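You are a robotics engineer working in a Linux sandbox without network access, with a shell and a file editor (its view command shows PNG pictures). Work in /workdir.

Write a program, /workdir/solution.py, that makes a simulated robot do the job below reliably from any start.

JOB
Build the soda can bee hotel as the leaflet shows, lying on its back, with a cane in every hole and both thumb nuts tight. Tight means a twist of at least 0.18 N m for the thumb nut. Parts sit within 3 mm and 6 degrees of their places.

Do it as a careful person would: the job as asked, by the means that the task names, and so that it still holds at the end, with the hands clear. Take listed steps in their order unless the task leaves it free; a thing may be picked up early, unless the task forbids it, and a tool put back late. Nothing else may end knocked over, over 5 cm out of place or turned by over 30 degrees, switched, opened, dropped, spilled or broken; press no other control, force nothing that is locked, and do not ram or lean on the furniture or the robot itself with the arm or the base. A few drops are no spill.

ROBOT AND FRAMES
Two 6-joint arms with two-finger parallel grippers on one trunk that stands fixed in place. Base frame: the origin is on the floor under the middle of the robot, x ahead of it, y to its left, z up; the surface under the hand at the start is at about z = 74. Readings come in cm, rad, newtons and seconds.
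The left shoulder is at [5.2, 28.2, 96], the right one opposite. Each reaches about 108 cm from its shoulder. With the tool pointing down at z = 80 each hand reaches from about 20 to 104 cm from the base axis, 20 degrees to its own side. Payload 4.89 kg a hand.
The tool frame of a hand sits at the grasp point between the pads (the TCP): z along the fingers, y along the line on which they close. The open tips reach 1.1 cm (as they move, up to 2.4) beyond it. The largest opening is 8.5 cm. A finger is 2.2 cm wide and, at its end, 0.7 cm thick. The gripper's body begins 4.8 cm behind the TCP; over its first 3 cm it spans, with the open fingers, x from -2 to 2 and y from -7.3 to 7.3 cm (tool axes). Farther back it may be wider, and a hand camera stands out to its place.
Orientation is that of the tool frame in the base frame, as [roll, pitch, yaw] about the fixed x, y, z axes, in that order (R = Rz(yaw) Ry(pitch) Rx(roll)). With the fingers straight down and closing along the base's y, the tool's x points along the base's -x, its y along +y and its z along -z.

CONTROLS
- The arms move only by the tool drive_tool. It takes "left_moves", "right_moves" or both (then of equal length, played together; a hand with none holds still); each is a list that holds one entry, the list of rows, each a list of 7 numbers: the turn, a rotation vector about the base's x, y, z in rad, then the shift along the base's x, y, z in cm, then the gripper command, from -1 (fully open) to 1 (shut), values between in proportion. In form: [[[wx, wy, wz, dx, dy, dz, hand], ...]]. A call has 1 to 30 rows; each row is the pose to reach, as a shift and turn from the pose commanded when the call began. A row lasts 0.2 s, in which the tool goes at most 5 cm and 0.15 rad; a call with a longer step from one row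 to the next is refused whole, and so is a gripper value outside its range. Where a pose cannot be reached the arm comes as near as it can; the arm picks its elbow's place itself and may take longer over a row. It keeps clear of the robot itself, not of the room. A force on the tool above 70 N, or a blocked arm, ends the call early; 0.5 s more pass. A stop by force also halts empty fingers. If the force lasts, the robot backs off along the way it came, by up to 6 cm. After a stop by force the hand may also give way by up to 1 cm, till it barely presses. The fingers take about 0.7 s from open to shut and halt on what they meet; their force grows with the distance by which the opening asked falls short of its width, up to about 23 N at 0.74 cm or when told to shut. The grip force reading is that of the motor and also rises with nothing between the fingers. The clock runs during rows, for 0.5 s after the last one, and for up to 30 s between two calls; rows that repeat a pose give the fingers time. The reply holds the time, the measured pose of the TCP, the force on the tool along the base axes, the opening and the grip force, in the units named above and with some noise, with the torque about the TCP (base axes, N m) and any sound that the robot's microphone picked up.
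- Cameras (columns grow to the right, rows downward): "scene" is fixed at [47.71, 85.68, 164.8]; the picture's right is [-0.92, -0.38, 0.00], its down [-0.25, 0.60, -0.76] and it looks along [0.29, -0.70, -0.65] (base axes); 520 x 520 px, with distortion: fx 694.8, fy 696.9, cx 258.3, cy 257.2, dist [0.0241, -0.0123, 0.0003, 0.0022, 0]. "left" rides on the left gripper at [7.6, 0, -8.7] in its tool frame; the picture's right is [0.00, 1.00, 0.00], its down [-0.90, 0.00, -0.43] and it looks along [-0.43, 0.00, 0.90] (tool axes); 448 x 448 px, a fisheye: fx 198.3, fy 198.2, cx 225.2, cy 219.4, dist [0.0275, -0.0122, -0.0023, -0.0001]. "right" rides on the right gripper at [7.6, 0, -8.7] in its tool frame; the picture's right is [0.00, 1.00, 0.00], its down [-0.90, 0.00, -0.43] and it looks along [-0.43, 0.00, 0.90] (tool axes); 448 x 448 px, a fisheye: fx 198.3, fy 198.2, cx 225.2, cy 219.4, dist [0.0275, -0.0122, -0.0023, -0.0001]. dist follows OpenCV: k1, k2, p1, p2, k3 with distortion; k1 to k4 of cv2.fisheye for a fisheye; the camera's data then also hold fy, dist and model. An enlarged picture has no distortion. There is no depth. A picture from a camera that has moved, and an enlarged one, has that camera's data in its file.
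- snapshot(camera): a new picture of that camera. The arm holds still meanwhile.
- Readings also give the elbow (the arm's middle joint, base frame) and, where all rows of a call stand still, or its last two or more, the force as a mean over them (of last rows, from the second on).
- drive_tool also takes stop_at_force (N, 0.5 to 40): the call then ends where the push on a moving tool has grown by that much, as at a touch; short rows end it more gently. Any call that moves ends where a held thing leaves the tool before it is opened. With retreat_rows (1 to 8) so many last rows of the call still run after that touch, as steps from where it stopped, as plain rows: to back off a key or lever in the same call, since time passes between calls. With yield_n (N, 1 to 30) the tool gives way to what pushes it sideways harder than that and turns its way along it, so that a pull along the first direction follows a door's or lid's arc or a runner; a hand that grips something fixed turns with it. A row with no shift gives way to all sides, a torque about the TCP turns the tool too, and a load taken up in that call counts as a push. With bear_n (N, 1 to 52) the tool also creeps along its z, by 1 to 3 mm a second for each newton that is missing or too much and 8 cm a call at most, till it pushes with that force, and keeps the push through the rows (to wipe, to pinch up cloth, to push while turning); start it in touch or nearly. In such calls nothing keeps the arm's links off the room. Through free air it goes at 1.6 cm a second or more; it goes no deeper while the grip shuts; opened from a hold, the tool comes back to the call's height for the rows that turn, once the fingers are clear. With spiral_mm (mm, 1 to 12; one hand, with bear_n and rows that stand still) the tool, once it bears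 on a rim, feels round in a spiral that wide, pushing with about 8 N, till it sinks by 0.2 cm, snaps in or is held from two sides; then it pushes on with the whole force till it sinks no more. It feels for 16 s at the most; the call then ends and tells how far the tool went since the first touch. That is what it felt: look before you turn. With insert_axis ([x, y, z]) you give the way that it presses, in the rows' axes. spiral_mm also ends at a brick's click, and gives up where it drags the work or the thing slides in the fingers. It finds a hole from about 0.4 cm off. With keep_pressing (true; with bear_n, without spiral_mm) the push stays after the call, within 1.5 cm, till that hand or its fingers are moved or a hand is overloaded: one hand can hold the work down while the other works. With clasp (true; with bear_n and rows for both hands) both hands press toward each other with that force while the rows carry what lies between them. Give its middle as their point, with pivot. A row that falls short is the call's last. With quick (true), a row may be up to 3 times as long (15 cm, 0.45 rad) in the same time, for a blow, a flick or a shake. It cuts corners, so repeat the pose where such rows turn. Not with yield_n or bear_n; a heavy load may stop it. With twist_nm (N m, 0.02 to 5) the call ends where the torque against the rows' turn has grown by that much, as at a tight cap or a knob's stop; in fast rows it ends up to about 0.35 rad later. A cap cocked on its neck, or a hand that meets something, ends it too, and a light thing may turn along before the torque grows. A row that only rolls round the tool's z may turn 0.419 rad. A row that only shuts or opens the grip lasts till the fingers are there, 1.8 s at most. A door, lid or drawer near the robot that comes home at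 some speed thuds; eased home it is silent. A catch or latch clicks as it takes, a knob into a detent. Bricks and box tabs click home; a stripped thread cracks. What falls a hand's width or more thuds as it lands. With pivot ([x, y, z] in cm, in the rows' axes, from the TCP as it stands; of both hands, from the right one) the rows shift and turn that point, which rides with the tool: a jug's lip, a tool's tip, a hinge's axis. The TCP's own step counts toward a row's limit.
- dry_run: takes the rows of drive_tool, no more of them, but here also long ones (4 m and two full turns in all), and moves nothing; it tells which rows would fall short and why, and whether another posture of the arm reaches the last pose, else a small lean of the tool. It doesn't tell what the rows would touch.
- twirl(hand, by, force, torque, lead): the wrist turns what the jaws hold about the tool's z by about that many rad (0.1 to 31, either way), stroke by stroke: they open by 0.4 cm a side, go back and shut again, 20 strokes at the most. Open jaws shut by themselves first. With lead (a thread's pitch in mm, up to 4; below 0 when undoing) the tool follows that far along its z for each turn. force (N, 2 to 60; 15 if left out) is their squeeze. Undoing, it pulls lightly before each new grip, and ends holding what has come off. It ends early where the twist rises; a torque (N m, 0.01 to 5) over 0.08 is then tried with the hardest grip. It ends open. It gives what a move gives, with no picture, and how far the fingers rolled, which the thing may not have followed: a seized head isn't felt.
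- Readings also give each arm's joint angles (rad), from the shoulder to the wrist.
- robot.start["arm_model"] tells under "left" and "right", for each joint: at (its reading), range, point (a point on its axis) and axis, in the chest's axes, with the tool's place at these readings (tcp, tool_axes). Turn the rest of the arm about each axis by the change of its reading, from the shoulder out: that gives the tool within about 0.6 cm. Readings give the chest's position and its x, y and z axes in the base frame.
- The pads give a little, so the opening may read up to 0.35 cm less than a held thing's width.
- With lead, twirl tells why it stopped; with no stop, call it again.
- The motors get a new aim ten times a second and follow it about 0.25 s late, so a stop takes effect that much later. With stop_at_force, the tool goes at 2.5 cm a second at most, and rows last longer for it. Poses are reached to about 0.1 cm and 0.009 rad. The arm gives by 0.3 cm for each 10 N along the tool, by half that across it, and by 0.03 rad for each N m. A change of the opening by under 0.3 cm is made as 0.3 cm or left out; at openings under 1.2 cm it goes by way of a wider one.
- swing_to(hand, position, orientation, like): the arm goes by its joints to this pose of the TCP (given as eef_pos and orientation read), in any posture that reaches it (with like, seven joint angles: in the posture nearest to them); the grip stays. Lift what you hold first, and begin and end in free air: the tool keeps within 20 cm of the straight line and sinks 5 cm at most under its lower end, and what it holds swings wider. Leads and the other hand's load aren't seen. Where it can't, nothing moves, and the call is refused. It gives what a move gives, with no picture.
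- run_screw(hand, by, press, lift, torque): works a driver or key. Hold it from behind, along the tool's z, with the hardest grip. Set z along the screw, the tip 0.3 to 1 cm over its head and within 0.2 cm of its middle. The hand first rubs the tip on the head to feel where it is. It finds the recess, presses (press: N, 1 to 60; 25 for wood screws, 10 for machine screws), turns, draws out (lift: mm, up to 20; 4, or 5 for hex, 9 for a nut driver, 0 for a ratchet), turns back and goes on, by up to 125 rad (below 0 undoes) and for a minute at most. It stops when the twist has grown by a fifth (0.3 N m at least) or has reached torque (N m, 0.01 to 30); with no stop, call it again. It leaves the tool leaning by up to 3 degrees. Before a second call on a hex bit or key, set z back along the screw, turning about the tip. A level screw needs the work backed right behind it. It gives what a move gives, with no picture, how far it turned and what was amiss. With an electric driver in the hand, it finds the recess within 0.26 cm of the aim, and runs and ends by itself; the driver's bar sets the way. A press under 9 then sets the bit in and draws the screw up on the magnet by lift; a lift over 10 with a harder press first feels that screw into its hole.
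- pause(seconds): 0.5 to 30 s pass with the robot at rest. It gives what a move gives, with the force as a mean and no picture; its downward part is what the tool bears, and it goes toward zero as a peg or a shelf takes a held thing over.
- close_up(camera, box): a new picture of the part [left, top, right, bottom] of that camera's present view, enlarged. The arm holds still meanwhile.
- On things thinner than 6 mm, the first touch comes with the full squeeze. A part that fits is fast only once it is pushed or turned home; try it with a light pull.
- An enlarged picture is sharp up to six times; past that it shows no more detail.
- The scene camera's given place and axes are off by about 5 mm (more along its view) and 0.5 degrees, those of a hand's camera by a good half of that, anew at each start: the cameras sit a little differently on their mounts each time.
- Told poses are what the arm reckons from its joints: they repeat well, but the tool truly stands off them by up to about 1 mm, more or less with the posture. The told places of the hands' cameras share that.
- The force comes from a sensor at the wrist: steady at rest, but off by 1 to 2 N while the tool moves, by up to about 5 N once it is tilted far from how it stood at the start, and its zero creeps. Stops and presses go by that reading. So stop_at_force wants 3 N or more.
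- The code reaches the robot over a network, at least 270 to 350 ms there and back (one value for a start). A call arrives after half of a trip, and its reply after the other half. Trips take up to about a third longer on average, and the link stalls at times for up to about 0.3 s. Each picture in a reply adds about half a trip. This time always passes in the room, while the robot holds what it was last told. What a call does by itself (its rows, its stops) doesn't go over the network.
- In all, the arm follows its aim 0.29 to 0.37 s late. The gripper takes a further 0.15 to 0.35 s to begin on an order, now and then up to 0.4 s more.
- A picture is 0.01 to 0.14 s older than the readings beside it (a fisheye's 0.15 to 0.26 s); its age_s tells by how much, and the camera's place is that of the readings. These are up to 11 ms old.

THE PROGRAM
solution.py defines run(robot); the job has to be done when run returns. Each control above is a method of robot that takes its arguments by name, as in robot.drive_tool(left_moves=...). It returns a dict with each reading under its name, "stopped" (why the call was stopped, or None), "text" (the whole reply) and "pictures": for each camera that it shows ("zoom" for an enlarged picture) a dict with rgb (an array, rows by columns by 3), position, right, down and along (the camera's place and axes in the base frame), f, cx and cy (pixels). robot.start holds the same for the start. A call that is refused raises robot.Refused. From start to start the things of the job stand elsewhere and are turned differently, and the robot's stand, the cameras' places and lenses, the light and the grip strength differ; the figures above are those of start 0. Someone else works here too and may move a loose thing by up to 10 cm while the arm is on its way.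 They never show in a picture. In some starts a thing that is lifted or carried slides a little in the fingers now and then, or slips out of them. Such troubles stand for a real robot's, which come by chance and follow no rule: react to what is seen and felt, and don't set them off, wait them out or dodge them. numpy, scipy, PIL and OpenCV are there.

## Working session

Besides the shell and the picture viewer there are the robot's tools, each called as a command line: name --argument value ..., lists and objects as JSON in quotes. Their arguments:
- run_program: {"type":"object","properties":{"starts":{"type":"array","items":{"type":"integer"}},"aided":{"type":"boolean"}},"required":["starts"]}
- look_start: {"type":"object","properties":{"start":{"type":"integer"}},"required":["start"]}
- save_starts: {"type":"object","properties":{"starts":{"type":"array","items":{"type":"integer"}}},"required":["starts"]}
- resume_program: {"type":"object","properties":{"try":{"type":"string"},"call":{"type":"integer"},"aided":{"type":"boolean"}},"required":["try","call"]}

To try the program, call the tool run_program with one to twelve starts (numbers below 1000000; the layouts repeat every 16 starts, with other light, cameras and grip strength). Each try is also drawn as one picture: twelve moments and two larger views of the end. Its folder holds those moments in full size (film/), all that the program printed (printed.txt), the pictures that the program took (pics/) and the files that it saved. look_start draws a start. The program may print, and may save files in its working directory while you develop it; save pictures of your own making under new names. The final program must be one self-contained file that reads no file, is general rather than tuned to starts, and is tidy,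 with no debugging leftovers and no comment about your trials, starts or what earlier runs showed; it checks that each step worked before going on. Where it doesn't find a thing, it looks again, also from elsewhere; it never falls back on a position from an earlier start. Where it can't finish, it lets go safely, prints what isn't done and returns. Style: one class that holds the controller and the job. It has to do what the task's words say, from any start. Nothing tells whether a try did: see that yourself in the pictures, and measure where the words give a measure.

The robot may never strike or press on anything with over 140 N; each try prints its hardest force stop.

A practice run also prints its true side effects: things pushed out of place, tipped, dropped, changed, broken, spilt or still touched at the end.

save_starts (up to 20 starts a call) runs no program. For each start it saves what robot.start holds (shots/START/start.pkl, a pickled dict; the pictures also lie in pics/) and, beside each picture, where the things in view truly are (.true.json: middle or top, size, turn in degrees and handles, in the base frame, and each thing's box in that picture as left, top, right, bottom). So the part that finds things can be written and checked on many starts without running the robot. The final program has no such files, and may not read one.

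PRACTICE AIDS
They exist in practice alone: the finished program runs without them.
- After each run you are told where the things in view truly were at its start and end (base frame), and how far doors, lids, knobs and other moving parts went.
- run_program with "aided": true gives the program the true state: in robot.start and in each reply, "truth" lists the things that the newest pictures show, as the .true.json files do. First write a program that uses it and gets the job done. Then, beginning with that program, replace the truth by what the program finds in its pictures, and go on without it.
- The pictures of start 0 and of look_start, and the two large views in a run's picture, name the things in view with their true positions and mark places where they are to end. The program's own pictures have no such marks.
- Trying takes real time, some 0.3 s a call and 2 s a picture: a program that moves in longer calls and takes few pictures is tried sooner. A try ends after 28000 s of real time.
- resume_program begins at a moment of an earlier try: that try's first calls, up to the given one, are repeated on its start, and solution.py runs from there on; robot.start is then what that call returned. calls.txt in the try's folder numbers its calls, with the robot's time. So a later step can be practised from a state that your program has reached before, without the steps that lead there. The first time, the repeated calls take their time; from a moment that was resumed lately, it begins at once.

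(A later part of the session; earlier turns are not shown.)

```bash
cd /workdir && cat src/3_eyes.py
```

```text
    # ---------------------------------------------------------------- things

    def add(self, kind, local, parent=None):
        """A thing whose pose is given in its parent's frame: another thing's, a hand's or the base's."""
        thing = SimpleNamespace(kind=kind, local=local, parent=parent, number=object())
        self.things.append(thing)
        return thing

    def pose(self, thing, tools=None):
        if thing.parent is None:
            return thing.local
        if thing.parent in HANDS:
            return (tools or {}).get(thing.parent, self.tool(thing.parent)) @ thing.local
        return self.pose(thing.parent, tools) @ thing.local

    def children(self, thing):
        return [other for other in self.things if other.parent is thing]

    def family(self, thing):
        """The thing and what it holds, each with its pose in the thing's frame."""
        return [(thing, np.eye(4))] + [(child, child.local) for child in self.children(thing)]

    def points(self, things):
        return np.vstack([np.zeros((0, 3))] + [carry(self.pose(thing), MODELS[thing.kind].points) for thing in things])

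    def forget(self, thing):
        self.things = [other for other in self.things if other is not thing and other.parent is not thing]

    # ---------------------------------------------------------------- pictures

    @staticmethod
    def told_camera(picture):
        axes = np.array([picture["right"], picture["down"], picture["along"]]).T
        return frame(picture["position"], Rotation.from_matrix(axes).as_matrix())

    def learn_cameras(self):
        self.call("pause", seconds=0.5)
        for hand in HANDS:
            self.lens[hand] = self.robot.snapshot(camera=hand)["pictures"][hand]
            self.mount[hand] = inv(self.tool(hand)) @ self.told_camera(self.lens[hand])

    def camera(self, picture):
        return picture.told @ self.camera_fix[picture.hand]

    def shoot(self, hand, points, border=1.0):
        """A close-up from the hand's camera that holds the points with a border around them."""
        seen = carry(inv(self.tool(hand) @ self.mount[hand] @ self.camera_fix[hand]), points)
        depth = seen[:, 2:].clip(3)
        low = ((seen[:, :2] - border) / depth).min(0).clip(-1.1, 0.9)
        high = ((seen[:, :2] + border) / depth).max(0).clip(-0.9, 1.1)
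        half = max((high - low).max() / 2, 0.17)
        lens = self.lens[hand]
        matrix = np.array([[lens["f"], 0, lens["cx"]], [0, lens["fy"], lens["cy"]], [0, 0, 1]])
        corners = cv2.fisheye.distortPoints(((low + high) / 2 + oblong(half, half))[None], matrix,
                                            np.array(lens["dist"], float))[0]
        box = np.clip(np.round(np.sort(corners, 0)[1:3].ravel()), 0, len(lens["rgb"]) - 1)
        zoom = self.robot.close_up(camera=hand, box=[int(value) for value in box])["pictures"]["zoom"]
        told = self.told_camera(zoom)
        return SimpleNamespace(hand=hand, told=told, tool=told @ inv(self.mount[hand]), gap=self.gap(hand),
                               f=zoom["f"], centre=np.array([zoom["cx"], zoom["cy"]]), colours=None, ridges=None,
                               image=cv2.GaussianBlur(zoom["rgb"].astype(np.float32), (0, 0), 0.9))

    @staticmethod
    def pixels(picture, seen):
        return seen[..., :2] / seen[..., 2:].clip(0.5) * picture.f + picture.centre

    @staticmethod
    def sample(image, pixels):
        pixels = pixels.astype(np.float32)
        return cv2.remap(image, pixels[..., 0], pixels[..., 1], cv2.INTER_LINEAR)

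    @staticmethod
    def colour_maps(picture):
        """How much each pixel is of each colour, judged against the grey of the table."""
        if picture.colours is None:
            red, green, blue = np.moveaxis(picture.image + 8, -1, 0)
            redder, bluer = np.log(red / green), np.log(blue / green)
            table = (abs(redder - 0.03) < 0.12) & (abs(bluer + 0.05) < 0.14) & (green > 90)
            if not table.any():
                table = green > 0
            redder, bluer = redder - np.median(redder[table]), bluer - np.median(bluer[table])
            light = green / np.median(green[table])
            colour = ramp(np.hypot(redder, bluer), 0.12, 0.22)
            is_red = ramp(redder, 0.36, 0.48)
            picture.colours = {
                "colour": colour, "grey": 1 - colour, "red": is_red, "teal": ramp(-redder, 0.18, 0.32),
                "warm": ramp(-bluer, 0.12, 0.22) * (1 - is_red),
                "yellow": ramp(-bluer - 1.4 * abs(redder), 0.1, 0.25),
                "dark": ramp(-light, -0.6, -0.45) * ramp(bluer, -0.2, -0.1) * ramp(redder, -0.4, -0.3)}
        return picture.colours

    @staticmethod
    def ridge_maps(picture):
        """Edge strength across eight directions, saturating a little above the picture's grain."""
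        if picture.ridges is None:
            down, right = np.gradient(picture.image, axis=(0, 1))
            picture.grain = 2.5 * np.median(np.sqrt((down ** 2 + right ** 2).sum(2) / 2)) + 1.0
            angles = np.arange(8, dtype=np.float32) * np.float32(np.pi / 8)
            strength = np.array([norm(np.cos(a) * right + np.sin(a) * down, axis=2) for a in angles]) ** 2
            strength /= strength + np.float32(2 * picture.grain) ** 2
            picture.ridges = strength - 0.5 * np.roll(strength, 4, 0)
        return picture.ridges

    # ---------------------------------------------------------------- measuring

    def visible_edges(self, thing, picture, whole):
        """The edge samples of a thing, in its own frame, that the picture can show."""
        tools = {picture.hand: picture.tool}
        pose, camera = self.pose(thing, tools), self.camera(picture)
        edges = []
        for member, local in self.family(thing)[:None if whole else 1]:
            shape, eye = MODELS[member.kind], (inv(pose @ local) @ camera)[:3, 3]
            samples = np.vstack([shape.edges] + [flanks(rod, eye) for rod in shape.rods])
            edges.append(np.c_[carry(local, samples[:, :3]), samples[:, 3:] @ local[:3, :3].T])
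        edges = np.vstack(edges)
        points = carry(pose, edges[:, :3])
        pixels = self.pixels(picture, carry(inv(camera), points))
        inside = ((pixels > 4) & (pixels < np.array(picture.image.shape[1::-1]) - 5)).all(1)
        solids = [carry_solids(self.pose(other, tools), MODELS[other.kind].solids) for other in self.things]
        solids.append(carry_solids(picture.tool, gripper_solids(picture.gap)[:-1]))
        return edges[inside][~hidden(points[inside], camera[:3, 3], np.vstack(solids))]

    def linearise(self, picture, pivot, edges):
        """For edges given in the pivot's frame: their pixels and normals, and how far a twist of the
        pivot or of the camera moves them along those normals."""
        view = inv(self.camera(picture)) @ pivot
        seen = carry(view, edges[:, :3])
        pixels = self.pixels(picture, seen)
        tangent = self.pixels(picture, carry(view, edges[:, :3] + 0.01 * edges[:, 3:])) - pixels
        normal = np.c_[-tangent[:, 1], tangent[:, 0]] / norm(tangent, axis=1).clip(1e-9)[:, None]
        pull = np.c_[normal, -(normal * seen[:, :2]).sum(1) / seen[:, 2]] * picture.f / seen[:, 2:]
        local = pull @ view[:3, :3]
        return pixels, normal, np.c_[local, np.cross(edges[:, :3], local), -pull, -np.cross(seen, pull)]

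    def nearest_edges(self, picture, pixels, normal, window):
        """How far along each normal the picture has an edge, and how far that can be trusted."""
        self.ridge_maps(picture)
        steps = np.arange(-window - 1, window + 1.01, 0.5)
        line = pixels[:, None] + steps[:, None] * normal[:, None]
        beside = 1.5 * np.c_[-normal[:, 1], normal[:, 0]][:, None]
        profile = sum(self.sample(picture.image, line + k * beside) for k in (-1, 0, 1)) / 3
        slope = norm(profile[:, 2:] - profile[:, :-2], axis=2)
        before, middle, after, steps = slope[:, :-2], slope[:, 1:-1], slope[:, 2:], steps[2:-2]
        merit = ((middle > before) & (middle >= after)) * np.sqrt(middle) * np.exp(-(steps / window) ** 2)
        best = np.arange(len(merit)), merit.argmax(1)
        bend = np.minimum(before[best] - 2 * middle[best] + after[best], -1e-6)
        offset = steps[best[1]] + np.clip(0.25 * (before[best] - after[best]) / bend, -0.25, 0.25)
        return offset, (merit[best] > 0) * ramp(middle[best] / picture.grain, 0.7, 2.5)

    def fit(self, thing, pictures, spread, whole=True, camera_spread=np.zeros(6)):
        """Moves a thing until its edges lie on those in the pictures; gives the share that do.

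        spread tells how far off it may be, as a twist about its middle in the base's axes, or in
        the tool's for a held thing. With camera_spread the camera's mounting is corrected as well.
        """
        tools = {pictures[0].hand: pictures[0].tool}
        start, parent = self.pose(thing, tools), self.pose(thing, tools) @ inv(thing.local)
        pivot = frame(carry(start, MODELS[thing.kind].middle), parent[:3, :3] if thing.parent in HANDS else np.eye(3))
        inner, fix = inv(pivot) @ start, self.camera_fix[pictures[0].hand]
        spread, change = np.r_[spread, camera_spread] + 1e-6, np.zeros(12)

        def place():
            thing.local = inv(parent) @ pivot @ twist(change[:6]) @ inner
            self.camera_fix[pictures[0].hand] = fix @ twist(change[6:])
            return pivot @ twist(change[:6])

        def look():
            found = [(picture, self.visible_edges(thing, picture, whole)) for picture in pictures]
            return [(picture, np.c_[carry(inner, edges[:, :3]), edges[:, 3:] @ inner[:3, :3].T])
                    for picture, edges in found if len(edges) >= 12]

        views = look()
        if not views:
            return 0.0
        change[:6] = self.sweep(views, pivot, 2.5 * spread[:6])
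        windows = (10, 7, 5, 4, 3, 2, 2) if np.any(camera_spread) else (4, 3, 2, 2)
        for window in windows:
            now = place()
            views = look() if window == windows[0] or window == 3 else views
            if not views:
                return 0.0
            rows, offsets, trust = [], [], []
            for picture, edges in views:
                pixels, normal, jacobian = self.linearise(picture, now, edges)
                offset, weight = self.nearest_edges(picture, pixels, normal, window)
                rows, offsets, trust = rows + [jacobian], offsets + [offset], trust + [weight]
            weights = np.concatenate([weight * min(2, 150 / len(weight)) for weight in trust])
            jacobian, offset, step = np.vstack(rows), np.concatenate(offsets), np.zeros(12)
            for _ in range(4):
                weight = weights / (1 + ((offset - jacobian @ step) / (window / 4)) ** 2)
                step = np.linalg.solve(jacobian.T @ (jacobian * weight[:, None]) + np.diag(spread ** -2),
                                       jacobian.T @ (weight * offset) - change / spread ** 2)
            change += step
        place()
        return float(np.mean((abs(offset - jacobian @ step) < 1.3) * np.minimum(1, 2 * np.concatenate(trust))))

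    def sweep(self, views, pivot, reach):
        """The twist within reach that lays the most edges on the pictures', from ever finer grids."""
        views = [(picture, edges[::1 + len(edges) * len(views) // 500]) for picture, edges in views]
        lines = [self.linearise(picture, pivot, edges) for picture, edges in views]
        jacobian = np.vstack([line[2][:, :6] for line in lines])
        _, gains, axes = np.linalg.svd(jacobian * reach / np.sqrt(len(jacobian)), full_matrices=False)
        best, spans = np.zeros(6), gains
        for _ in range(6):
            if spans.max() < 1.5:
                break
            step = next(step for step in np.geomspace(0.8, 2 * spans.max(), 50)
                        if np.prod(2 * np.round(spans / step) + 1) <= 2500)
            counts = np.round(spans / step)
            grid = np.stack(np.meshgrid(*[np.arange(-n, n + 1) * step for n in counts]), -1).reshape(-1, 6)
            twists = best + (grid / gains.clip(1e-9)) @ axes * reach
            score = 0
            for (picture, edges), (_, normal, _) in zip(views, lines):
                maps = np.array([cv2.GaussianBlur(one, (0, 0), 0.7 * step) for one in self.ridge_maps(picture)])
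                seen = carry(inv(self.camera(picture)) @ pivot @ twist(twists), edges[:, :3])
                at = np.round(self.pixels(picture, seen)).astype(int).clip(0, np.array(maps.shape[:0:-1]) - 1)
                direction = np.round(np.arctan2(normal[:, 1], normal[:, 0]) * 8 / np.pi).astype(int) % 8
                score = score + maps[direction, at[..., 1], at[..., 0]].sum(1)
            best = twists[np.argmax(score * (1 - 0.04 * ((twists / reach) ** 2).sum(1)))]
            spans = np.minimum(spans, 1.2 * step)
        return best

    def refit(self, thing, pictures, spread, whole=True, needed=SEEN):
        """Fits a thing, and leaves it where it was unless the pictures show it."""
        before = thing.local
        if self.fit(thing, pictures, spread, whole) >= needed:
            return True
        thing.local = before
        return False

    # ---------------------------------------------------------------- searching

    CELL, CORNER, CELLS = 0.4, np.array([44.0, -58.0]), (180, 260)

    def cell_places(self, z=0.0):
        x, y = np.meshgrid(*[np.arange(count) * self.CELL for count in self.CELLS], indexing="ij")
        return np.stack([x + self.CORNER[0], y + self.CORNER[1], np.full(x.shape, TABLE + z)], -1)

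    def plan_views(self, pictures, colour, z):
        """Each picture's map of a colour laid on the plane z above the table, and where it sees that plane."""
        maps, valid = [], []
        for picture in pictures:
            if not hasattr(picture, "clear"):
                rows, columns = np.mgrid[:picture.image.shape[0]:4, :picture.image.shape[1]:4] + 1.5
                rays = np.c_[(np.c_[columns.ravel(), rows.ravel()] - picture.centre) / picture.f, np.ones(rows.size)]
                camera = inv(picture.tool) @ self.camera(picture)
                covered = hidden(carry(camera, 30 * rays), camera[:3, 3], gripper_solids(picture.gap)[:-1])
                picture.clear = cv2.resize(cv2.erode(np.float32(~covered).reshape(rows.shape), np.ones((3, 3))),
                                           picture.image.shape[1::-1])
            pixels = self.pixels(picture, carry(inv(self.camera(picture)), self.cell_places(z)))
            maps.append(self.sample(self.colour_maps(picture)[colour], pixels))
            valid.append(self.sample(picture.clear, pixels) > 0.99)
        return np.array(maps), np.array(valid)

    def candidates(self, thing, pictures, rest, count):
        """The likeliest poses of a thing that rests on the table, judged by its colours."""
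        groups = {}
        for member, local in self.family(thing):
            for colour, points in MODELS[member.kind].colours.items():
                groups.setdefault((member.kind, colour), []).append(carry(rest @ local, points))
        groups[None, "grey"] = [MODELS[thing.kind].around]
        layers, pad = {}, 40
        turns = MODELS[thing.kind].turns
        yaws = np.arange(0, 2 * np.pi / turns, np.pi / 36) if turns <= 2 else np.zeros(1)
        scores = np.ones((len(yaws),) + self.CELLS, np.float32)
        for (_, colour), points in groups.items():
            points = np.vstack(points)
            levels = np.round(points[:, 2] * 2) / 2
            for level in set(levels) - {level for name, level in layers if name == colour}:
                maps, valid = self.plan_views(pictures, colour, level)
                layers[colour, level] = np.pad(np.float32(((maps * valid).sum(0) + 0.03) / (valid.sum(0) + 0.1)), pad)
            for score, yaw in zip(scores, yaws):
                cells = np.round(carry(flat(yaw=yaw), points)[:, :2] / self.CELL).astype(int) + pad
                score *= sum(layers[colour, level][i:i + self.CELLS[0], j:j + self.CELLS[1]]
                             for (i, j), level in zip(cells, levels)) / len(points)
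        places, found = self.cell_places(), []
        others = [other for other in self.things if other is not thing and other.parent is None]
        for other in others:
            footprint = carry_solids(self.pose(other), MODELS[other.kind].solids[:1])
            scores[:, outside(places + (0, 0, 0.7), footprint) < 0] = 0
        for _ in range(count):
            k, i, j = np.unravel_index(scores.argmax(), scores.shape)
            found.append((scores[k, i, j] ** (1 / len(groups)), flat(*places[i, j], yaws[k]) @ rest))
            near = norm(places - places[i, j], axis=-1) < 2.5
            scores[(abs(wrap(yaws - yaws[k])) < 0.5)[:, None, None] & near] = 0
        return found

    def search(self, thing, pictures, rest=np.eye(4)):
        """Looks for a thing all over the table; tells whether it was found."""
        best, before = (0.0, thing.local), thing.local
        for likeness, pose in self.candidates(thing, pictures, rest, 4):
            if likeness > 0.45:
                thing.local = pose
                share = self.fit(thing, pictures, (0.4, 0.4, 0.05, 0, 0, 0.04 * (MODELS[thing.kind].turns <= 2)))
                if share > 0.35 and share * likeness > best[0]:
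                    best = share * likeness, thing.local
        thing.local = best[1]
        return best[1] is not before

    def survey(self, again=0):
        """Pictures of the whole table from four places, which differ with each new attempt."""
        pictures = []
        for hand, side in zip(HANDS, (-1, 1)):
            if self.load(hand):
                continue
            self.set_grip(8.5, hand)
            for x, y in ((66, 25), (73, 4)):
                place = np.array([x + 4 * np.sin(2.0 * again), side * (y + 4 * np.sin(1.3 * again)), TABLE + 34])
                self.travel(hand, hand_pose(place, 0.0, 0.15))
                for shift in (-13, 13):
                    middle = np.array([79, place[1] + shift, TABLE])
                    pictures.append(self.shoot(hand, middle + np.c_[oblong(25, 15), np.full(4, 3)], 0))
        return pictures
```

```bash
cd /workdir && cat src/4_job.py
```

```text
    # ---------------------------------------------------------------- finding the parts

    def locate(self, things, pictures=None):
        """Searches the table for these things, from other places again while one is missing."""
        missing = list(things)
        for again in range(3):
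            pictures = self.survey(again) if again or not pictures else pictures
            for thing in missing:
                thing.local = flat(z=-TABLE)
            missing = [thing for thing in missing if not self.search(thing, pictures)]
            if not missing:
                return pictures
        raise RuntimeError("cannot find the " + missing[0].kind)

    def calibrate(self, hand):
        """Finds how the hand's camera truly sits, from pictures of the back board at several rolls."""
        base, middle = self.arms[hand].base, carry(self.board.local, (0, 4, 0))
        way = (middle - base)[:2]
        place = base[:2] + way * min(1, 83 / norm(way))
        heading = self.posture(hand, hand_pose((*place, TRAVEL)))[1]
        pictures = []
        for roll, height in ((-2.4, 8), (-1.2, 4), (0, 8), (1.2, 4), (2.4, 8)):
            self.travel(hand, hand_pose((*place, TRAVEL + height), heading + roll))
            pictures.append(self.shoot(hand, self.points([self.board])))
        fix = self.camera_fix[hand]
        for slack in (1, 0.3):
            self.level(self.board)
            self.fit(self.board, pictures[2:3], (0.5, 0.5, 0, 0, 0, 0.03))
            self.level(self.board)
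            share = self.fit(self.board, pictures, (0.3, 0.3, 0, 0, 0, 0.02),
                             camera_spread=slack * np.repeat([0.3, 0.006], 3))
        if share < SEEN:
            self.camera_fix[hand] = fix
        return share >= SEEN

    def find_parts(self):
        self.learn_cameras()
        self.board = self.add("back board", flat())
        pictures = self.locate([self.board])
        for hand in HANDS:
            for _ in range(3):
                if self.calibrate(hand):
                    break
                pictures = self.locate([self.board])
        rack, holder, *loose = [self.add(kind, flat()) for kind in (
            "roof rack", "cane holder", "face plate", "can sleeve", "thumb nut", "thumb nut")]
        for y in (-2.5, 2.5):
            self.add("roof board", flat(0, y, 0.5), rack)
        for x, y in HOLDER_HOLES:
            self.add("cane", flat(x, y, 0.5), holder)
        self.locate([rack, holder] + loose, pictures)
        self.map_bench(pictures)

    def map_bench(self, pictures):
        """Notes the stretch of table that the parts span, the leaflet's side of it and dark things nearby."""
        points = self.points(self.things)[:, :2]
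        self.bench = points[ConvexHull(points).vertices]
        clutter = []
        for start, end in zip(self.bench, np.roll(self.bench, -1, 0)):
            out = np.array([end[1] - start[1], start[0] - end[0]]) / norm(end - start)
            if out[0] > 0.5:
                clutter += [(*(at + out * (2.5 + 0.42 * z)), TABLE + z) for z in range(2, 28, 2)
                            for at in np.linspace(start, end, 1 + int(norm(end - start) / 2))]
        for z in (4, 6, 7.5):
            dark, valid = self.plan_views(pictures, "dark", z)
            solid = np.uint8((valid.sum(0) >= 2) & ((dark * valid).sum(0) > 0.8 * valid.sum(0)))
            solid = cv2.morphologyEx(solid, cv2.MORPH_OPEN, np.ones((2, 2)))[::2, ::2] > 0
            for low in (z, z - 3):
                clutter += list(self.cell_places(low)[::2, ::2][solid])
        self.clutter = np.reshape(clutter, (-1, 3))

    @staticmethod
    def level(thing):
        thing.local = flat(*thing.local[:2, 3], TABLE, yaw_of(thing.local))

    def spot(self, hand, thing, slack=0.4):
        """Measures a thing anew from where the hand is, and first whatever it stands on."""
        chain = [thing]
        while chain[0].parent is not None:
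            chain.insert(0, chain[0].parent)
        pictures = [self.shoot(hand, self.points([chain[0], thing]))]
        if thing.parent is not None:
            pictures.append(self.shoot(hand, self.points([thing])))
        self.level(chain[0])
        turn = 0.08 * slack * (MODELS[chain[0].kind].turns <= 2)
        seen = self.refit(chain[0], pictures, (slack, slack, 0.03, 0, 0, turn), chain[0] is not self.board)
        if seen and thing.parent is not None:
            turn = 0.01 * (MODELS[thing.kind].turns <= 2)
            seen = self.refit(thing, pictures, (0.1, 0.1, 0.15, 0.015, 0.015, turn), False)
        return seen

    # ---------------------------------------------------------------- planning

    def obstacles(self, but):
        return np.vstack([self.clutter, self.points(
            thing for thing in self.things if thing is not but and thing.parent not in HANDS)])

    def reach_cost(self, hand, poses):
        spare, _, roll = self.posture(hand, poses)
        spare = np.minimum(spare, self.posture(hand, flat(z=3) @ poses)[0])
        return (0.1 * np.maximum(0, 6 - spare) ** 2 + 30 * (spare < 0.5)
                + 0.15 * roll ** 2 + 30 * (abs(roll) > ROLL_LIMIT))

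    @staticmethod
    def crowding_cost(poses, gap, obstacles):
        middle = poses[..., :3, 3].reshape(-1, 3).mean(0)
        near = obstacles[(norm((obstacles - middle)[:, :2], axis=1) < 20) & (obstacles[:, 2] > middle[2] - 4)]
        solids = gripper_solids(gap)
        room = [outside(carry(inv(pose), near), solids).min(initial=9) for pose in poses.reshape(-1, 4, 4)]
        room = np.reshape(room, poses.shape[:-2])
        return 2 * np.maximum(0, 1.2 - room) ** 2 + 8 * ramp(-room, -0.3, 0.2)

    def plan(self, part, seat):
        """The best hand and grasp for a part, and its seat turned to suit them."""
        way, plans = HANDLING[part.kind], []
        obstacles = self.obstacles(None if part is self.board else part)
        picks, places = self.pose(part) @ way.grasps, seat @ way.grasps
        pick_room = self.crowding_cost(picks, way.opening, obstacles)
        place_room = 0 if part is self.board else self.crowding_cost(
            flat(z=way.hold) @ places, way.width + 1.0, obstacles)
        for hand in HANDS:
            pick, place = self.reach_cost(hand, picks) + pick_room, self.reach_cost(hand, places) + place_room
            costs = pick[:, :, None] + place[:, None, :] + (2 * way.leans ** 2 - 0.5 * way.leans)[:, None, None]
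            if part is self.board:
                costs = costs + 99 * (1 - np.eye(4))
            kind, first, second = np.unravel_index(costs.argmin(), costs.shape)
            grasp = way.grasps[kind, first]
            plans.append(SimpleNamespace(cost=costs.min(), hand=hand, grasp=grasp,
                                         turn=way.grasps[kind, second] @ inv(grasp)))
        return min(plans, key=lambda plan: plan.cost)

    def strain(self, step, board_poses):
        """How far a step's seat would lie beyond the easy reach of the hands that can fetch its part."""
        reach = HANDLING[step.kind].reach
        seat = carry(board_poses, (inv(self.board.local) @ self.pose(step.on) @ step.seat)[:3, 3])
        bases = np.array([self.arms[hand].base for hand in HANDS])
        fetch = norm((bases - self.pose(step.part)[:3, 3])[:, :2], axis=1)
        return np.min([norm((seat - base)[..., :2], axis=-1) for base in bases[fetch <= max(reach, fetch.min())]],
                      0) - reach

    def board_goal(self, steps):
        """Where to slide the back board so that the steps are in reach, by a clear way over the bench."""
        centre = self.board.local @ flat(y=4)
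        shifts = np.stack(np.meshgrid(np.arange(-16, 5.0), np.arange(-14, 15.0), np.arange(-0.6, 0.61, 0.15)),
                          -1).reshape(-1, 3)

        def slid(shift):
            turned = rot(shift * (0, 0, 1)) @ centre[:3, :3]
            return frame(centre[:3, 3] + shift * (1, 1, 0), turned) @ flat(y=-4)

        goals = slid(shifts)
        costs = 0.05 * norm(shifts * (1, 1, 14), axis=1)
        for step in steps:
            costs += (1 if step is steps[0] else 0.05) * np.maximum(0, self.strain(step, goals) + 1.5) ** 2
        others = np.vstack([self.clutter[self.clutter[:, 2] < TABLE + 5], self.points(
            thing for thing in self.things if self.root(thing) is not self.board)]) * (1, 1, 0)
        body, rim = [prism(PENTAGON, -1e3, 1e3)], np.c_[PENTAGON, np.zeros(5)]
        bench = ConvexHull(self.bench).equations

        def room(pose):
            beyond = (carry(pose, rim)[:, :2] @ bench[:, :2].T + bench[:, 2]).max()
            return min(outside(carry(inv(pose), others), body).min(), 2.2 - beyond)

        least = min(1.0, room(self.board.local) - 0.1)
        for k in np.argsort(costs):
            if all(room(slid(shifts[k] * share)) >= least for share in np.arange(1, 0, -0.125)):
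                return goals[k]

    @staticmethod
    def root(thing):
        while thing.parent is not None and thing.parent not in HANDS:
            thing = thing.parent
        return thing

    # ---------------------------------------------------------------- handling

    def take(self, part, plan):
        """Closes a hand on a part, looking at it from above and again between the open fingers."""
        hand, way = plan.hand, HANDLING[part.kind]
        self.set_grip(way.opening, hand)
        self.travel(hand, self.aloft(hand, flat(z=4) @ self.pose(part) @ plan.grasp))
        if not self.spot(hand, part):
            raise RuntimeError(f"the {part.kind} is not where it was")
        goal = self.pose(part) @ plan.grasp
        above = max(1.0, self.points([part])[:, 2].max() + 3.2 - goal[2, 3])
        if self.move(hand, flat(z=above) @ goal) or not self.spot(hand, part, 0.15):
            raise RuntimeError(f"the {part.kind} is not where it was")
        if self.move(hand, self.pose(part) @ plan.grasp, pace=0.4, stop_at_force=6):
            raise RuntimeError(f"the way to the {part.kind} is blocked")
        self.jaws(hand, way.width - way.squeeze)
        if not -0.4 < self.gap(hand) - way.width < 0.3:
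            raise RuntimeError(f"the fingers missed the {part.kind}")

    def attach(self, thing, parent):
        pose = self.pose(thing)
        thing.parent, thing.local = parent, np.eye(4)
        thing.local = inv(self.pose(thing)) @ pose

    def check_load(self, hand, pictures=None):
        """Measures how the part sits in the fingers."""
        part = self.load(hand)
        pictures = pictures or [self.shoot(hand, self.points([part]))]
        spin = 0.01 * (MODELS[part.kind].turns <= 2)
        held = abs(self.gap(hand) - HANDLING[part.kind].width) < 0.4 and any(
            self.refit(part, pictures, (slack, 0.04, slack, 0.01, slack / 5, spin), False) for slack in (0.1, 0.5))
        if not held:
            raise RuntimeError(f"the {part.kind} has left the fingers")

    def rise(self, hand, height):
        self.move(hand, flat(z=height) @ self.tool(hand), pace=1.2)

    def slide_board(self, goal):
        """Draws the back board over the table by its ridge post."""
        plan = self.plan(self.board, goal)
        self.take(self.board, plan)
        hold = inv(self.board.local) @ self.tool(plan.hand)
        self.move(plan.hand, flat(z=0.05) @ goal @ hold, pace=0.35, stop_at_force=12)
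        self.board.local = self.tool(plan.hand) @ inv(hold)
        self.jaws(plan.hand, HANDLING["back board"].opening)
        self.rise(plan.hand, 5.5)
        if not self.spot(plan.hand, self.board):
            raise RuntimeError("the back board is not where it was drawn to")

    def make_room(self, steps):
        if self.strain(steps[0], self.board.local) > 0:
            goal = self.board_goal(steps)
            if self.strain(steps[0], goal) < self.strain(steps[0], self.board.local) - 0.7:
                self.slide_board(goal)

    def sight(self, hand, step):
        """Measures the seat and the held part in the same pictures."""
        part, seat = self.load(hand), self.pose(step.on) @ step.seat
        near = carry(flat(z=HANDLING[part.kind].entry) @ seat, MODELS[part.kind].points * (1, 1, 0))
        pictures = [self.shoot(hand, self.points([self.board])),
                    self.shoot(hand, np.vstack([self.points([part]), near]))]
        self.check_load(hand, pictures)
        self.level(self.board)
        if not self.refit(self.board, pictures, (0.25, 0.25, 0.03, 0, 0, 0.02), False):
            raise RuntimeError("the back board is not where it was")
        if step.on is not self.board:
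            self.refit(step.on, pictures, (0.04, 0.04, 0.01, 0, 0, 0.005), False)

    def over_seat(self, hand, step, turn, height, aside=(0, 0), rigid=False):
        """The tool's pose with the held part this high over its seat. The arm cannot make very small
        turns, so these are left out, and with rigid all of them."""
        tool, local = self.tool(hand), self.load(hand).local
        place = flat(z=height) @ self.pose(step.on) @ flat(*aside) @ step.seat @ turn
        off = rotvec(place[:3, :3] @ (tool @ local)[:3, :3].T)
        if rigid or (norm(off[:2]) < 0.012 and abs(off[2]) < (0.006 if MODELS[step.kind].turns <= 2 else 0.05)):
            return frame((place - tool @ local)[:3, 3]) @ tool
        return place @ inv(local)

    def set_in(self, step, plan):
        """Lines the held part up over its seat and lowers it under a force guard."""
        hand, way, turn = plan.hand, HANDLING[step.kind], plan.turn
        self.travel(hand, self.aloft(hand, self.over_seat(hand, step, turn, way.entry + 0.5, step.aside)))
        self.sight(hand, step)
        high = max(way.entry + 0.5, RIDGE_Z + 0.8 - (self.pose(step.on) @ step.seat)[2, 3] + TABLE)
        if high > way.entry + 2:
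            self.move(hand, self.over_seat(hand, step, turn, high, step.aside))
            self.sight(hand, step)
        if self.move(hand, self.over_seat(hand, step, turn, way.entry + 0.5, step.aside), pace=0.5, stop_at_force=5):
            raise RuntimeError(f"the way to the {step.kind}'s seat is blocked")
        for attempt in range(6):
            nudge = 0.05 * bool(attempt) * np.array([np.cos(2.4 * attempt), np.sin(2.4 * attempt)])
            self.sight(hand, step)
            for tries in range(4):
                goal = self.over_seat(hand, step, turn, way.entry + 0.3, nudge, tries > 1)
                if np.allclose(goal[:2], self.tool(hand)[:2], 0, [1e-4, 1e-4, 1e-4, 0.025]):
                    break
                self.move(hand, flat(z=0.4) @ goal, goal, pace=1.0)
                if tries == 0:
                    self.sight(hand, step)
            entered, lowest = max(way.entry - 0.7, way.hold - 0.2), way.hold - 0.2 * (not way.hold)
            stopped = self.move(hand, self.over_seat(hand, step, turn, entered, nudge, True), pace=0.12,
                                stop_at_force=4)
            if not stopped:
                self.move(hand, self.over_seat(hand, step, turn, lowest, nudge, True), pace=0.25, stop_at_force=5)
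            self.check_load(hand)
            short = (self.tool(hand) - self.over_seat(hand, step, turn, way.hold, rigid=True))[2, 3]
            if short < (0.8 if step.kind == "thumb nut" else 0.2):
                return
            self.move(hand, self.over_seat(hand, step, turn, way.entry + 0.5, rigid=True), pace=0.5)
        raise RuntimeError(f"the {step.kind} does not go in")

    def tighten(self, hand):
        """One stroke on a nut, bearing down so that the board stays put; gives the highest torque felt."""
        def torque():
            return self.reading[hand + "_moment"][2] - idle

        idle, press = self.reading[hand + "_moment"][2], dict(bear_n=14, keep_pressing=True)
        stopped = self.roll(hand, self.wrist(hand) - 2.2, 0.2, twist_nm=0.08, **press)
        highest = torque()
        for _ in range(16 if stopped or highest > 0.06 else 0):
            if highest >= NUT_TORQUE or self.wrist(hand) > ROLL_LIMIT:
                break
            self.roll(hand, -0.15 if torque() < 0.1 else -0.07, **press)
            highest = max(highest, torque())
        return highest

    def spin(self, hand, angle):
        """Turns a loose nut by an angle, then opens, winds back by a full stroke and grips it again."""
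        way, axis = HANDLING["thumb nut"], self.tool(hand)[:3, 2]
        ahead = np.linspace(0, angle, 1 + int(np.ceil(angle / 0.415)))
        back = np.linspace(angle, angle - STROKE, 14)
        sink = THREAD_PITCH * angle / (2 * np.pi)
        turns = [(turn, way.width - way.squeeze) for turn in ahead] + [(turn, way.width + 1.1) for turn in back]
        turns.append((back[-1], way.width - way.squeeze))
        self.call("drive_tool", **{hand + "_moves": [[[*map(float, axis * turn), 0, 0, -sink, 1 - gap / 4.25]
                                                      for turn, gap in turns]]})

    def screw(self, hand, nut):
        """Spins a nut most of the way down its stud, then takes it anew for each stroke until it is tight."""
        way, stud = HANDLING[nut.kind], np.array([np.sign(nut.local[0, 3]) * STUD_X, 0])
        first = float(np.clip(STROKE / 2 - self.wrist(hand), 0.1, STROKE))
        for angle in [first] + [STROKE] * 5:
            self.spin(hand, angle)
        self.jaws(hand, way.width + 1.2)
        for stroke in range(9):
            self.roll(hand, self.wrist(hand) + 2.8, rise=0.8)
            nut.local = flat(*stud, NUT_Z + 0.1)
            if not self.spot(hand, nut, 0.3) or norm(nut.local[:2, 3] - stud) > 0.3:
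                raise RuntimeError("the thumb nut is not on its stud")
            place = carry(self.board.local, (*stud, NUT_Z + 0.3 + way.grasps[0, 0, 2, 3]))
            self.move(hand, frame(place - self.tool(hand)[:3, 3]) @ self.tool(hand))
            self.jaws(hand, way.width - way.squeeze)
            torque = self.tighten(hand)
            self.set_grip(way.width + 1.2, hand)
            self.drive(hand, [(0, 0, 0, 0, 0, 0.5)] * 4)
            if torque >= (NUT_TORQUE if stroke < 3 else 0.8 * NUT_TORQUE):
                return
        raise RuntimeError("the thumb nut does not tighten")

    def misfit(self, step):
        """How far a part is from its seat, as a share of what is allowed."""
        off = inv(self.pose(step.on) @ step.seat) @ self.pose(step.part)
        middle = MODELS[step.kind].middle
        return max(norm(carry(off, middle) - middle) / 0.25, np.arccos(min(1, off[2, 2])) / 0.08)

    def fit_part(self, step):
        part, way = step.part, HANDLING[step.kind]
        plan = self.plan(part, self.pose(step.on) @ step.seat)
        hand = plan.hand
        self.take(part, plan)
        self.attach(part, hand)
        part.local[1, 3] = 0
        self.rise(hand, 3.2)
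        self.check_load(hand)
        self.set_in(step, plan)
        self.attach(part, step.on)
        if step.kind == "thumb nut":
            self.screw(hand, part)
        else:
            self.jaws(hand, way.width + 1.0)
        self.rise(hand, 4)
        part.local = step.seat.copy()
        if not self.spot(hand, part, 0.15) or self.misfit(step) > 1:
            raise RuntimeError(f"the {step.kind} is not in its seat")

    # ---------------------------------------------------------------- the job

    def list_steps(self):
        """The leaflet's steps in order, each a part and its seat on the board or on the face plate."""
        def parts(kind):
            return [thing for thing in self.things if thing.kind == kind]

        def add(kind, seats, on=self.board, asides=((0, 0),) * 7):
            for part, seat, aside in zip(parts(kind), seats, asides):
                self.steps.append(SimpleNamespace(kind=kind, part=part, seat=seat, on=on, aside=aside, done=False))

        add("can sleeve", [flat(z=FLOOR_Z)])
        add("face plate", [flat(z=PLATE_Z)])
        add("thumb nut", [flat(side * STUD_X, 0, NUT_Z) for side in (-1, 1)])
        add("cane", [flat(x, y, FLOOR_Z - PLATE_Z) for x, y in HOLES], parts("face plate")[0])
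        add("roof board", [flat(*slope_point(side, 7.31, 1.08), FLOOR_Z, -side * np.pi / 4) for side in (-1, 1)],
            asides=[(-0.3, -0.3), (0.3, -0.3)])

    def build(self):
        if not self.steps:
            self.find_parts()
            self.list_steps()
        for index, step in enumerate(self.steps):
            if not step.done:
                self.make_room(self.steps[index:])
                self.fit_part(step)
                step.done = True
        for hand in HANDS:
            self.park(hand)


def run(robot):
    BeeHotelBuilder(robot).build()
```

```bash
cd /workdir && cat dev/hook.py dev/off.py dev/truth.py dev/t1.py dev.sh mk.sh mont.py; nproc; free -g; ls runs
```

```text
# ---- development hook (not part of the final program)
import pickle, time, traceback, os, faulthandler
_RESUME=None; _T0=time.time(); _DOG=open('watchdog.txt','w')
_NAME={'back board':'back board','can sleeve':'lined can sleeve','face plate':'drilled face plate','thumb nut':'thumb nut','roof rack':'board holder','cane holder':'cane holder','cane':'bamboo cane','roof board':'roof board'}
_LOG=open('log.txt','w'); _B=BeeHotelBuilder; _S=SimpleNamespace(depth=0,calls=0,pics=0,quiet=0)
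def _f(v,n=2): return '['+' '.join(f'{x:.{n}f}' for x in np.ravel(v))+']'
def _log(b,*a):
    print(f"{b.reading.get('time',0):6.1f} c{_S.calls:<4}"+' '*_S.depth,*a,file=_LOG,flush=True)
def _true(b,t):
    T=[o for o in b.reading.get('truth') or [] if o['name']==_NAME.get(t.kind)]
    if not T: return ''
    c=carry(b.pose(t),(0,4,6.17) if t.kind=='back board' else (0,0,MODELS[t.kind].points[:,2].max()/2))
    o=min(T,key=lambda o:norm(np.array(o['centre'])-c))
    return f"err{_f(c-o['centre'])} tilt{o['tilt']}"
def _wrap(name,before=None,after=None):
    f=getattr(_B,name)
    def g(b,*a,**k):
        if before: _log(b,name,before(b,*a,**k)); _S.depth+=1
        try: r=f(b,*a,**k)
        except RuntimeError as e:
            if not hasattr(e,'seen'): e.seen=1; _log(b,'!! TROUBLE',name,e)
            raise
        finally: _S.depth-=bool(before)
        if after:
            m=after(b,r,*a,**k)
            if m: _log(b,name,m)
        return r
    setattr(_B,name,g)
def _fit(b,thing,pictures,spread,*a,_fit=_B.fit,**k):
    old=b.pose(thing); r=_fit(b,thing,pictures,spread,*a,**k); new=b.pose(thing); m=MODELS[thing.kind].middle
    if not _S.quiet: _log(b,'fit',thing.kind,'held' if thing.parent in HANDS else '',f'{r:.2f} d{_f(carry(new,m)-carry(old,m))} r{_f(np.degrees(rotvec(new[:3,:3]@old[:3,:3].T)),1)}',_true(b,thing),'p',*[p.n for p in pictures][:3])
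    return r
_B.fit=_fit
def _shoot(b,*a,_shoot=_B.shoot,**k):
    p=_shoot(b,*a,**k); p.n=_S.calls-1
    q=SimpleNamespace(**{k:v for k,v in p.__dict__.items() if k!='image'})
    with open('states.pkl','ab') as f: pickle.dump((p.n,q,b.things,b.camera_fix,{k:v for k,v in b.reading.items() if k not in('pictures','text','arm_model')}),f)
    return p
_B.shoot=_shoot
def _st(b,h): return f"{h[0]} at{_f(b.reading[h+'_eef_pos'])} F{_f(b.reading[h+'_wrist_force'],1)} Mz{b.reading[h+'_moment'][2]:.2f} gap{b.gap(h):.2f} q6 {b.reading[h+'_joint angles'][6]:.2f}"
def _mv(b,r,h,*w,**k):
    e=(b.tool(h)-w[-1])[:3,3]; a=np.degrees(norm(rotvec(b.tool(h)[:3,:3]@w[-1][:3,:3].T)))
    if r or 'stop_at_force' in k or norm(e)>.2 or a>.9: return f"{_st(b,h)} off{_f(e)} {a:.1f}deg {str(r or '')[:50]}"
_wrap('move',after=_mv)
_wrap('roll',after=lambda b,r,h,angle,*a,**k:f"{angle:.2f} {_st(b,h)} {str(r or '')[:40]}")
_wrap('jaws',after=lambda b,r,h,g:f"{g:.1f} {_st(b,h)} f{b.reading[h+'_finger_force']}")
_wrap('plan',after=lambda b,r,p,s:f"{p.kind} {r.hand} cost {r.cost:.1f} lean {np.degrees(np.arccos(min(1,-r.grasp[2,2]))):.0f}")
_wrap('calibrate',after=lambda b,r,h:f"{h} {r} {_f(b.camera_fix[h][:3,3])} {_f(np.degrees(rotvec(b.camera_fix[h][:3,:3])))}")
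_wrap('board_goal',after=lambda b,r,st:f"{_f((r-b.board.local)[:2,3],1)} {np.degrees(wrap(yaw_of(r)-yaw_of(b.board.local))):.0f} strain {b.strain(st[0],b.board.local):.1f}->{b.strain(st[0],r):.1f}")
_wrap('call',after=lambda b,r,n,**k:n=='twirl' and f"twirl {_st(b,k['hand'])} {r['stopped']} {[l for l in r['text'].splitlines() if not l.startswith(('left','right_','chest','time','right joints'))]}")
_wrap('spin',after=lambda b,r,h,a:f"{a:.1f} {_st(b,h)} {b.reading['stopped'] or ''}")
_wrap('misfit',after=lambda b,r,s:f"{s.kind} {r:.2f}")
_wrap('fit_part',before=lambda b,s,*a:'== '+s.kind)
for _n in ('take','set_in','screw','slide_board','survey','locate'): _wrap(_n,before=lambda b,*a,**k:'')
def _search(b,thing,*a,_search=_B.search,**k):
    _S.quiet=1; r=_search(b,thing,*a,**k); _S.quiet=0; _log(b,'search',thing.kind,r,_f(thing.local[:3,3],1),_true(b,thing)); return r
_B.search=_search
class _Robot:
    def __init__(s,r): s._r=r; s.start=r.start; s.Refused=r.Refused; s.b=None
    def __getattr__(s,n):
        f=getattr(s._r,n)
        def g(**k):
            if _S.calls>2500 or time.time()-_T0>3000: raise SystemExit('too long')
            faulthandler.dump_traceback_later(600,exit=True,file=_DOG); _S.calls+=1; r=f(**k); faulthandler.dump_traceback_later(150,exit=True,file=_DOG)
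            if 'truth' in r: s.b.reading['truth']=r['truth']
            return r
        return g
def _dump(b,name,**more):
    d={k:v for k,v in b.__dict__.items() if k!='robot'}
    pickle.dump(dict(state=d,calls=_S.calls,**more),open(name,'wb'))
def _map(b,pics,_map=_B.map_bench):
    _map(b,pics); _dump(b,'survey.pkl',pics=[SimpleNamespace(**{**{k:v for k,v in p.__dict__.items() if k!='clear'},'image':np.round(p.image*4).astype(np.uint16),'colours':None,'ridges':None}) for p in pics])
_B.map_bench=_map
def _room(b,steps,_room=_B.make_room):
    _dump(b,f'at{_S.calls}.pkl'); _room(b,steps)
_B.make_room=_room
def run(robot):
    r=_Robot(robot); t0=time.process_time()
    if _RESUME:
        d=pickle.load(open(_RESUME,'rb')); b=r.b=_B.__new__(_B); b.__dict__.update(d['state']); b.robot=r; _S.calls=d['calls']; _dump(b,'at0.pkl')
    else: b=r.b=_B(r)
    try: b.build()
    except Exception: print(traceback.format_exc()[-250:]); open('error.txt','w').write(traceback.format_exc())
    faulthandler.cancel_dump_traceback_later(); print('done',sum(s.done for s in b.steps),'cpu',round(time.process_time()-t0))
"""offline helpers: load src and a saved survey"""
import glob,pickle,sys,time
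sys.path.insert(0,'/workdir'); sys.path.insert(0,'/workdir/dev')
exec(''.join(open(f).read() for f in sorted(glob.glob('/workdir/src/*.py'))))
from truth import truth
import mont
def load_survey(path):
    d=pickle.load(open(path,'rb'))
    b=BeeHotelBuilder.__new__(BeeHotelBuilder); b.__dict__.update(d['state'])
    for p in d['pics']: p.image=p.image.astype(np.float32)/4
    return b,d['pics']
def overlay(b,p,things=None,scale=1):
    im=cv2.resize(p.image.clip(0,255).astype(np.uint8),None,fx=scale,fy=scale,interpolation=cv2.INTER_CUBIC)
    for t in things or b.things:
        e=b.visible_edges(t,p,False)
        px=b.pixels(p,carry(inv(b.camera(p))@b.pose(t,{p.hand:p.tool}),e[:,:3]))
        for u,v in (px+.5)*scale-.5:
            im[int(round(v)),int(round(u))]=(0,0,255)
    return im
def load_states(run):
    """{call: (builder, picture)} for every shot of a dev run"""
    from PIL import Image
    import os
    out={}; f=open(run+'/states.pkl','rb'); base=pickle.load(open(run+'/'+sorted(x for x in os.listdir(run) if x.startswith('at'))[0],'rb'))['state']
    files=sorted(glob.glob(run+'/pics/*_zoom.png'),key=lambda p:int(p.split('/')[-1].split('_')[0])); k=0
    for fn in files:
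        try: n,q,things,fix,reading=pickle.load(f)
        except EOFError: break
        b=BeeHotelBuilder.__new__(BeeHotelBuilder); b.__dict__.update(base); b.things,b.camera_fix,b.reading=things,fix,reading; b.board=things[0]
        q.file=fn; out[n]=(b,q)
    return out
def pic(q):
    q.image=cv2.GaussianBlur(cv2.imread(q.file)[...,::-1].astype(np.float32),(0,0),.9); return q
import json,glob,pickle
def truth(s):
    out=[]
    for cam in ('scene','left','right'):
        d=json.load(open(f'/workdir/shots/{s}/pics/000_{cam}.true.json'))
        for t in d['things']:
            c=t.get('centre') or t.get('middle') or t.get('top')
            if not any(o['name']==t['name'] and o['c']==c for o in out):
                t['c']=c; out.append(t)
    return out
exec(open('/workdir/dev/off.py').read())
NAME={'back board':'back board','can sleeve':'lined can sleeve','face plate':'drilled face plate','thumb nut':'thumb nut','cane':'bamboo cane','roof board':'roof board'}
def report(b,T):
    out=[]
    for t in b.things:
        if t.kind not in NAME: continue
        P=b.pose(t); c=carry(P,(0,4,0)) if t.kind=='back board' else P[:3,3]
        o=min((o for o in T if o['name']==NAME[t.kind]),key=lambda o:norm(np.array(o['c'][:2])-c[:2]))
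        n=MODELS[t.kind].turns
        out.append((t.kind,norm(np.array(o['c'][:2])-c[:2]), np.degrees(wrap(n*(yaw_of(P)-np.radians(o['yaw'])))/n) if n<=2 else 0))
    worst={}
    for k,d,a in out: worst[k]=max(worst.get(k,(0,0)),(d,a))
    return ' '.join(f'{k[:5]} {d:.2f}/{a:.0f}' for k,(d,a) in worst.items())
if __name__=='__main__':
  for path in sys.argv[1:]:
    s=int(path.split('start')[1].strip('/'))%16
    b,P=load_survey(path+'/survey.pkl'); t0=time.time()
    ofit=b.fit; log=[]
    def fit(thing,*a,**k):
        r=ofit(thing,*a,**k); log.append(round(r,2)); return r
    b.fit=fit
    oc=b.candidates
    def cand(*a):
        r=oc(*a); log.append([round(float(l),2) for l,_ in r]); return r
    b.candidates=cand
    for kind in ("back board","roof rack","cane holder","face plate","can sleeve","thumb nut","thumb nut"):
        t=b.add(kind,flat(z=-99))
        if kind=="roof rack":
            for y in (-2.5,2.5): b.add("roof board",flat(0,y,.5),t)
        if kind=="cane holder":
            for x,y in HOLDER_HOLES: b.add("cane",flat(x,y,.5),t)
        log.append(kind[:6]); b.search(t,P)
    print(s,report(b,truth(s)),f'{time.time()-t0:.0f}s'); print('   ',*log)
  mont.mont([overlay(b,p) for p in P],cols=4,size=448)
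#!/bin/bash
# dev.sh [at-file]  -> solution.py with hook (optionally resuming)
cd /workdir; ./mk.sh src/*.py dev/hook.py; [ -n "$1" ] && echo "_RESUME='/workdir/$1'" >> solution.py; python3 -m py_compile solution.py
#!/bin/bash
cat "$@" > /workdir/solution.py
import sys
from PIL import Image, ImageDraw
def mont(fs,out='/tmp/m.png',cols=4,size=448,label=True):
    rows=(len(fs)+cols-1)//cols
    im=Image.new('RGB',(size*min(cols,len(fs)),size*rows))
    for i,f in enumerate(fs):
        a=Image.open(f).convert('RGB') if isinstance(f,str) else Image.fromarray(f)
        if a.size!=(size,size): a=a.resize((size,int(size*a.size[1]/a.size[0])),Image.LANCZOS)
        if label and isinstance(f,str): ImageDraw.Draw(a).text((3,3),f.split('/')[-1],fill=(255,0,255))
        im.paste(a,(size*(i%cols),size*(i//cols)))
    im.save(out)
if __name__=='__main__':
    a=sys.argv[1:]; cols=4; size=448
    while a[0].startswith('-'):
        if a[0]=='-c': cols=int(a[1])
        if a[0]=='-s': size=int(a[1])
        a=a[2:]
    mont(a,cols=cols,size=size)
2
               total        used        free      shared  buff/cache   available
Mem:               3           0           3           0           0           3
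Swap:              0           0           0
002_start3
003_start3
004_start10
005_start10
006_start10
007_start10
008_start1
009_start9
010_start1
010_start9
011_start10
012_start3
013_start2
014_start10
015_start10
016_start10
017_start1
017_start10
017_start3
017_start9
```

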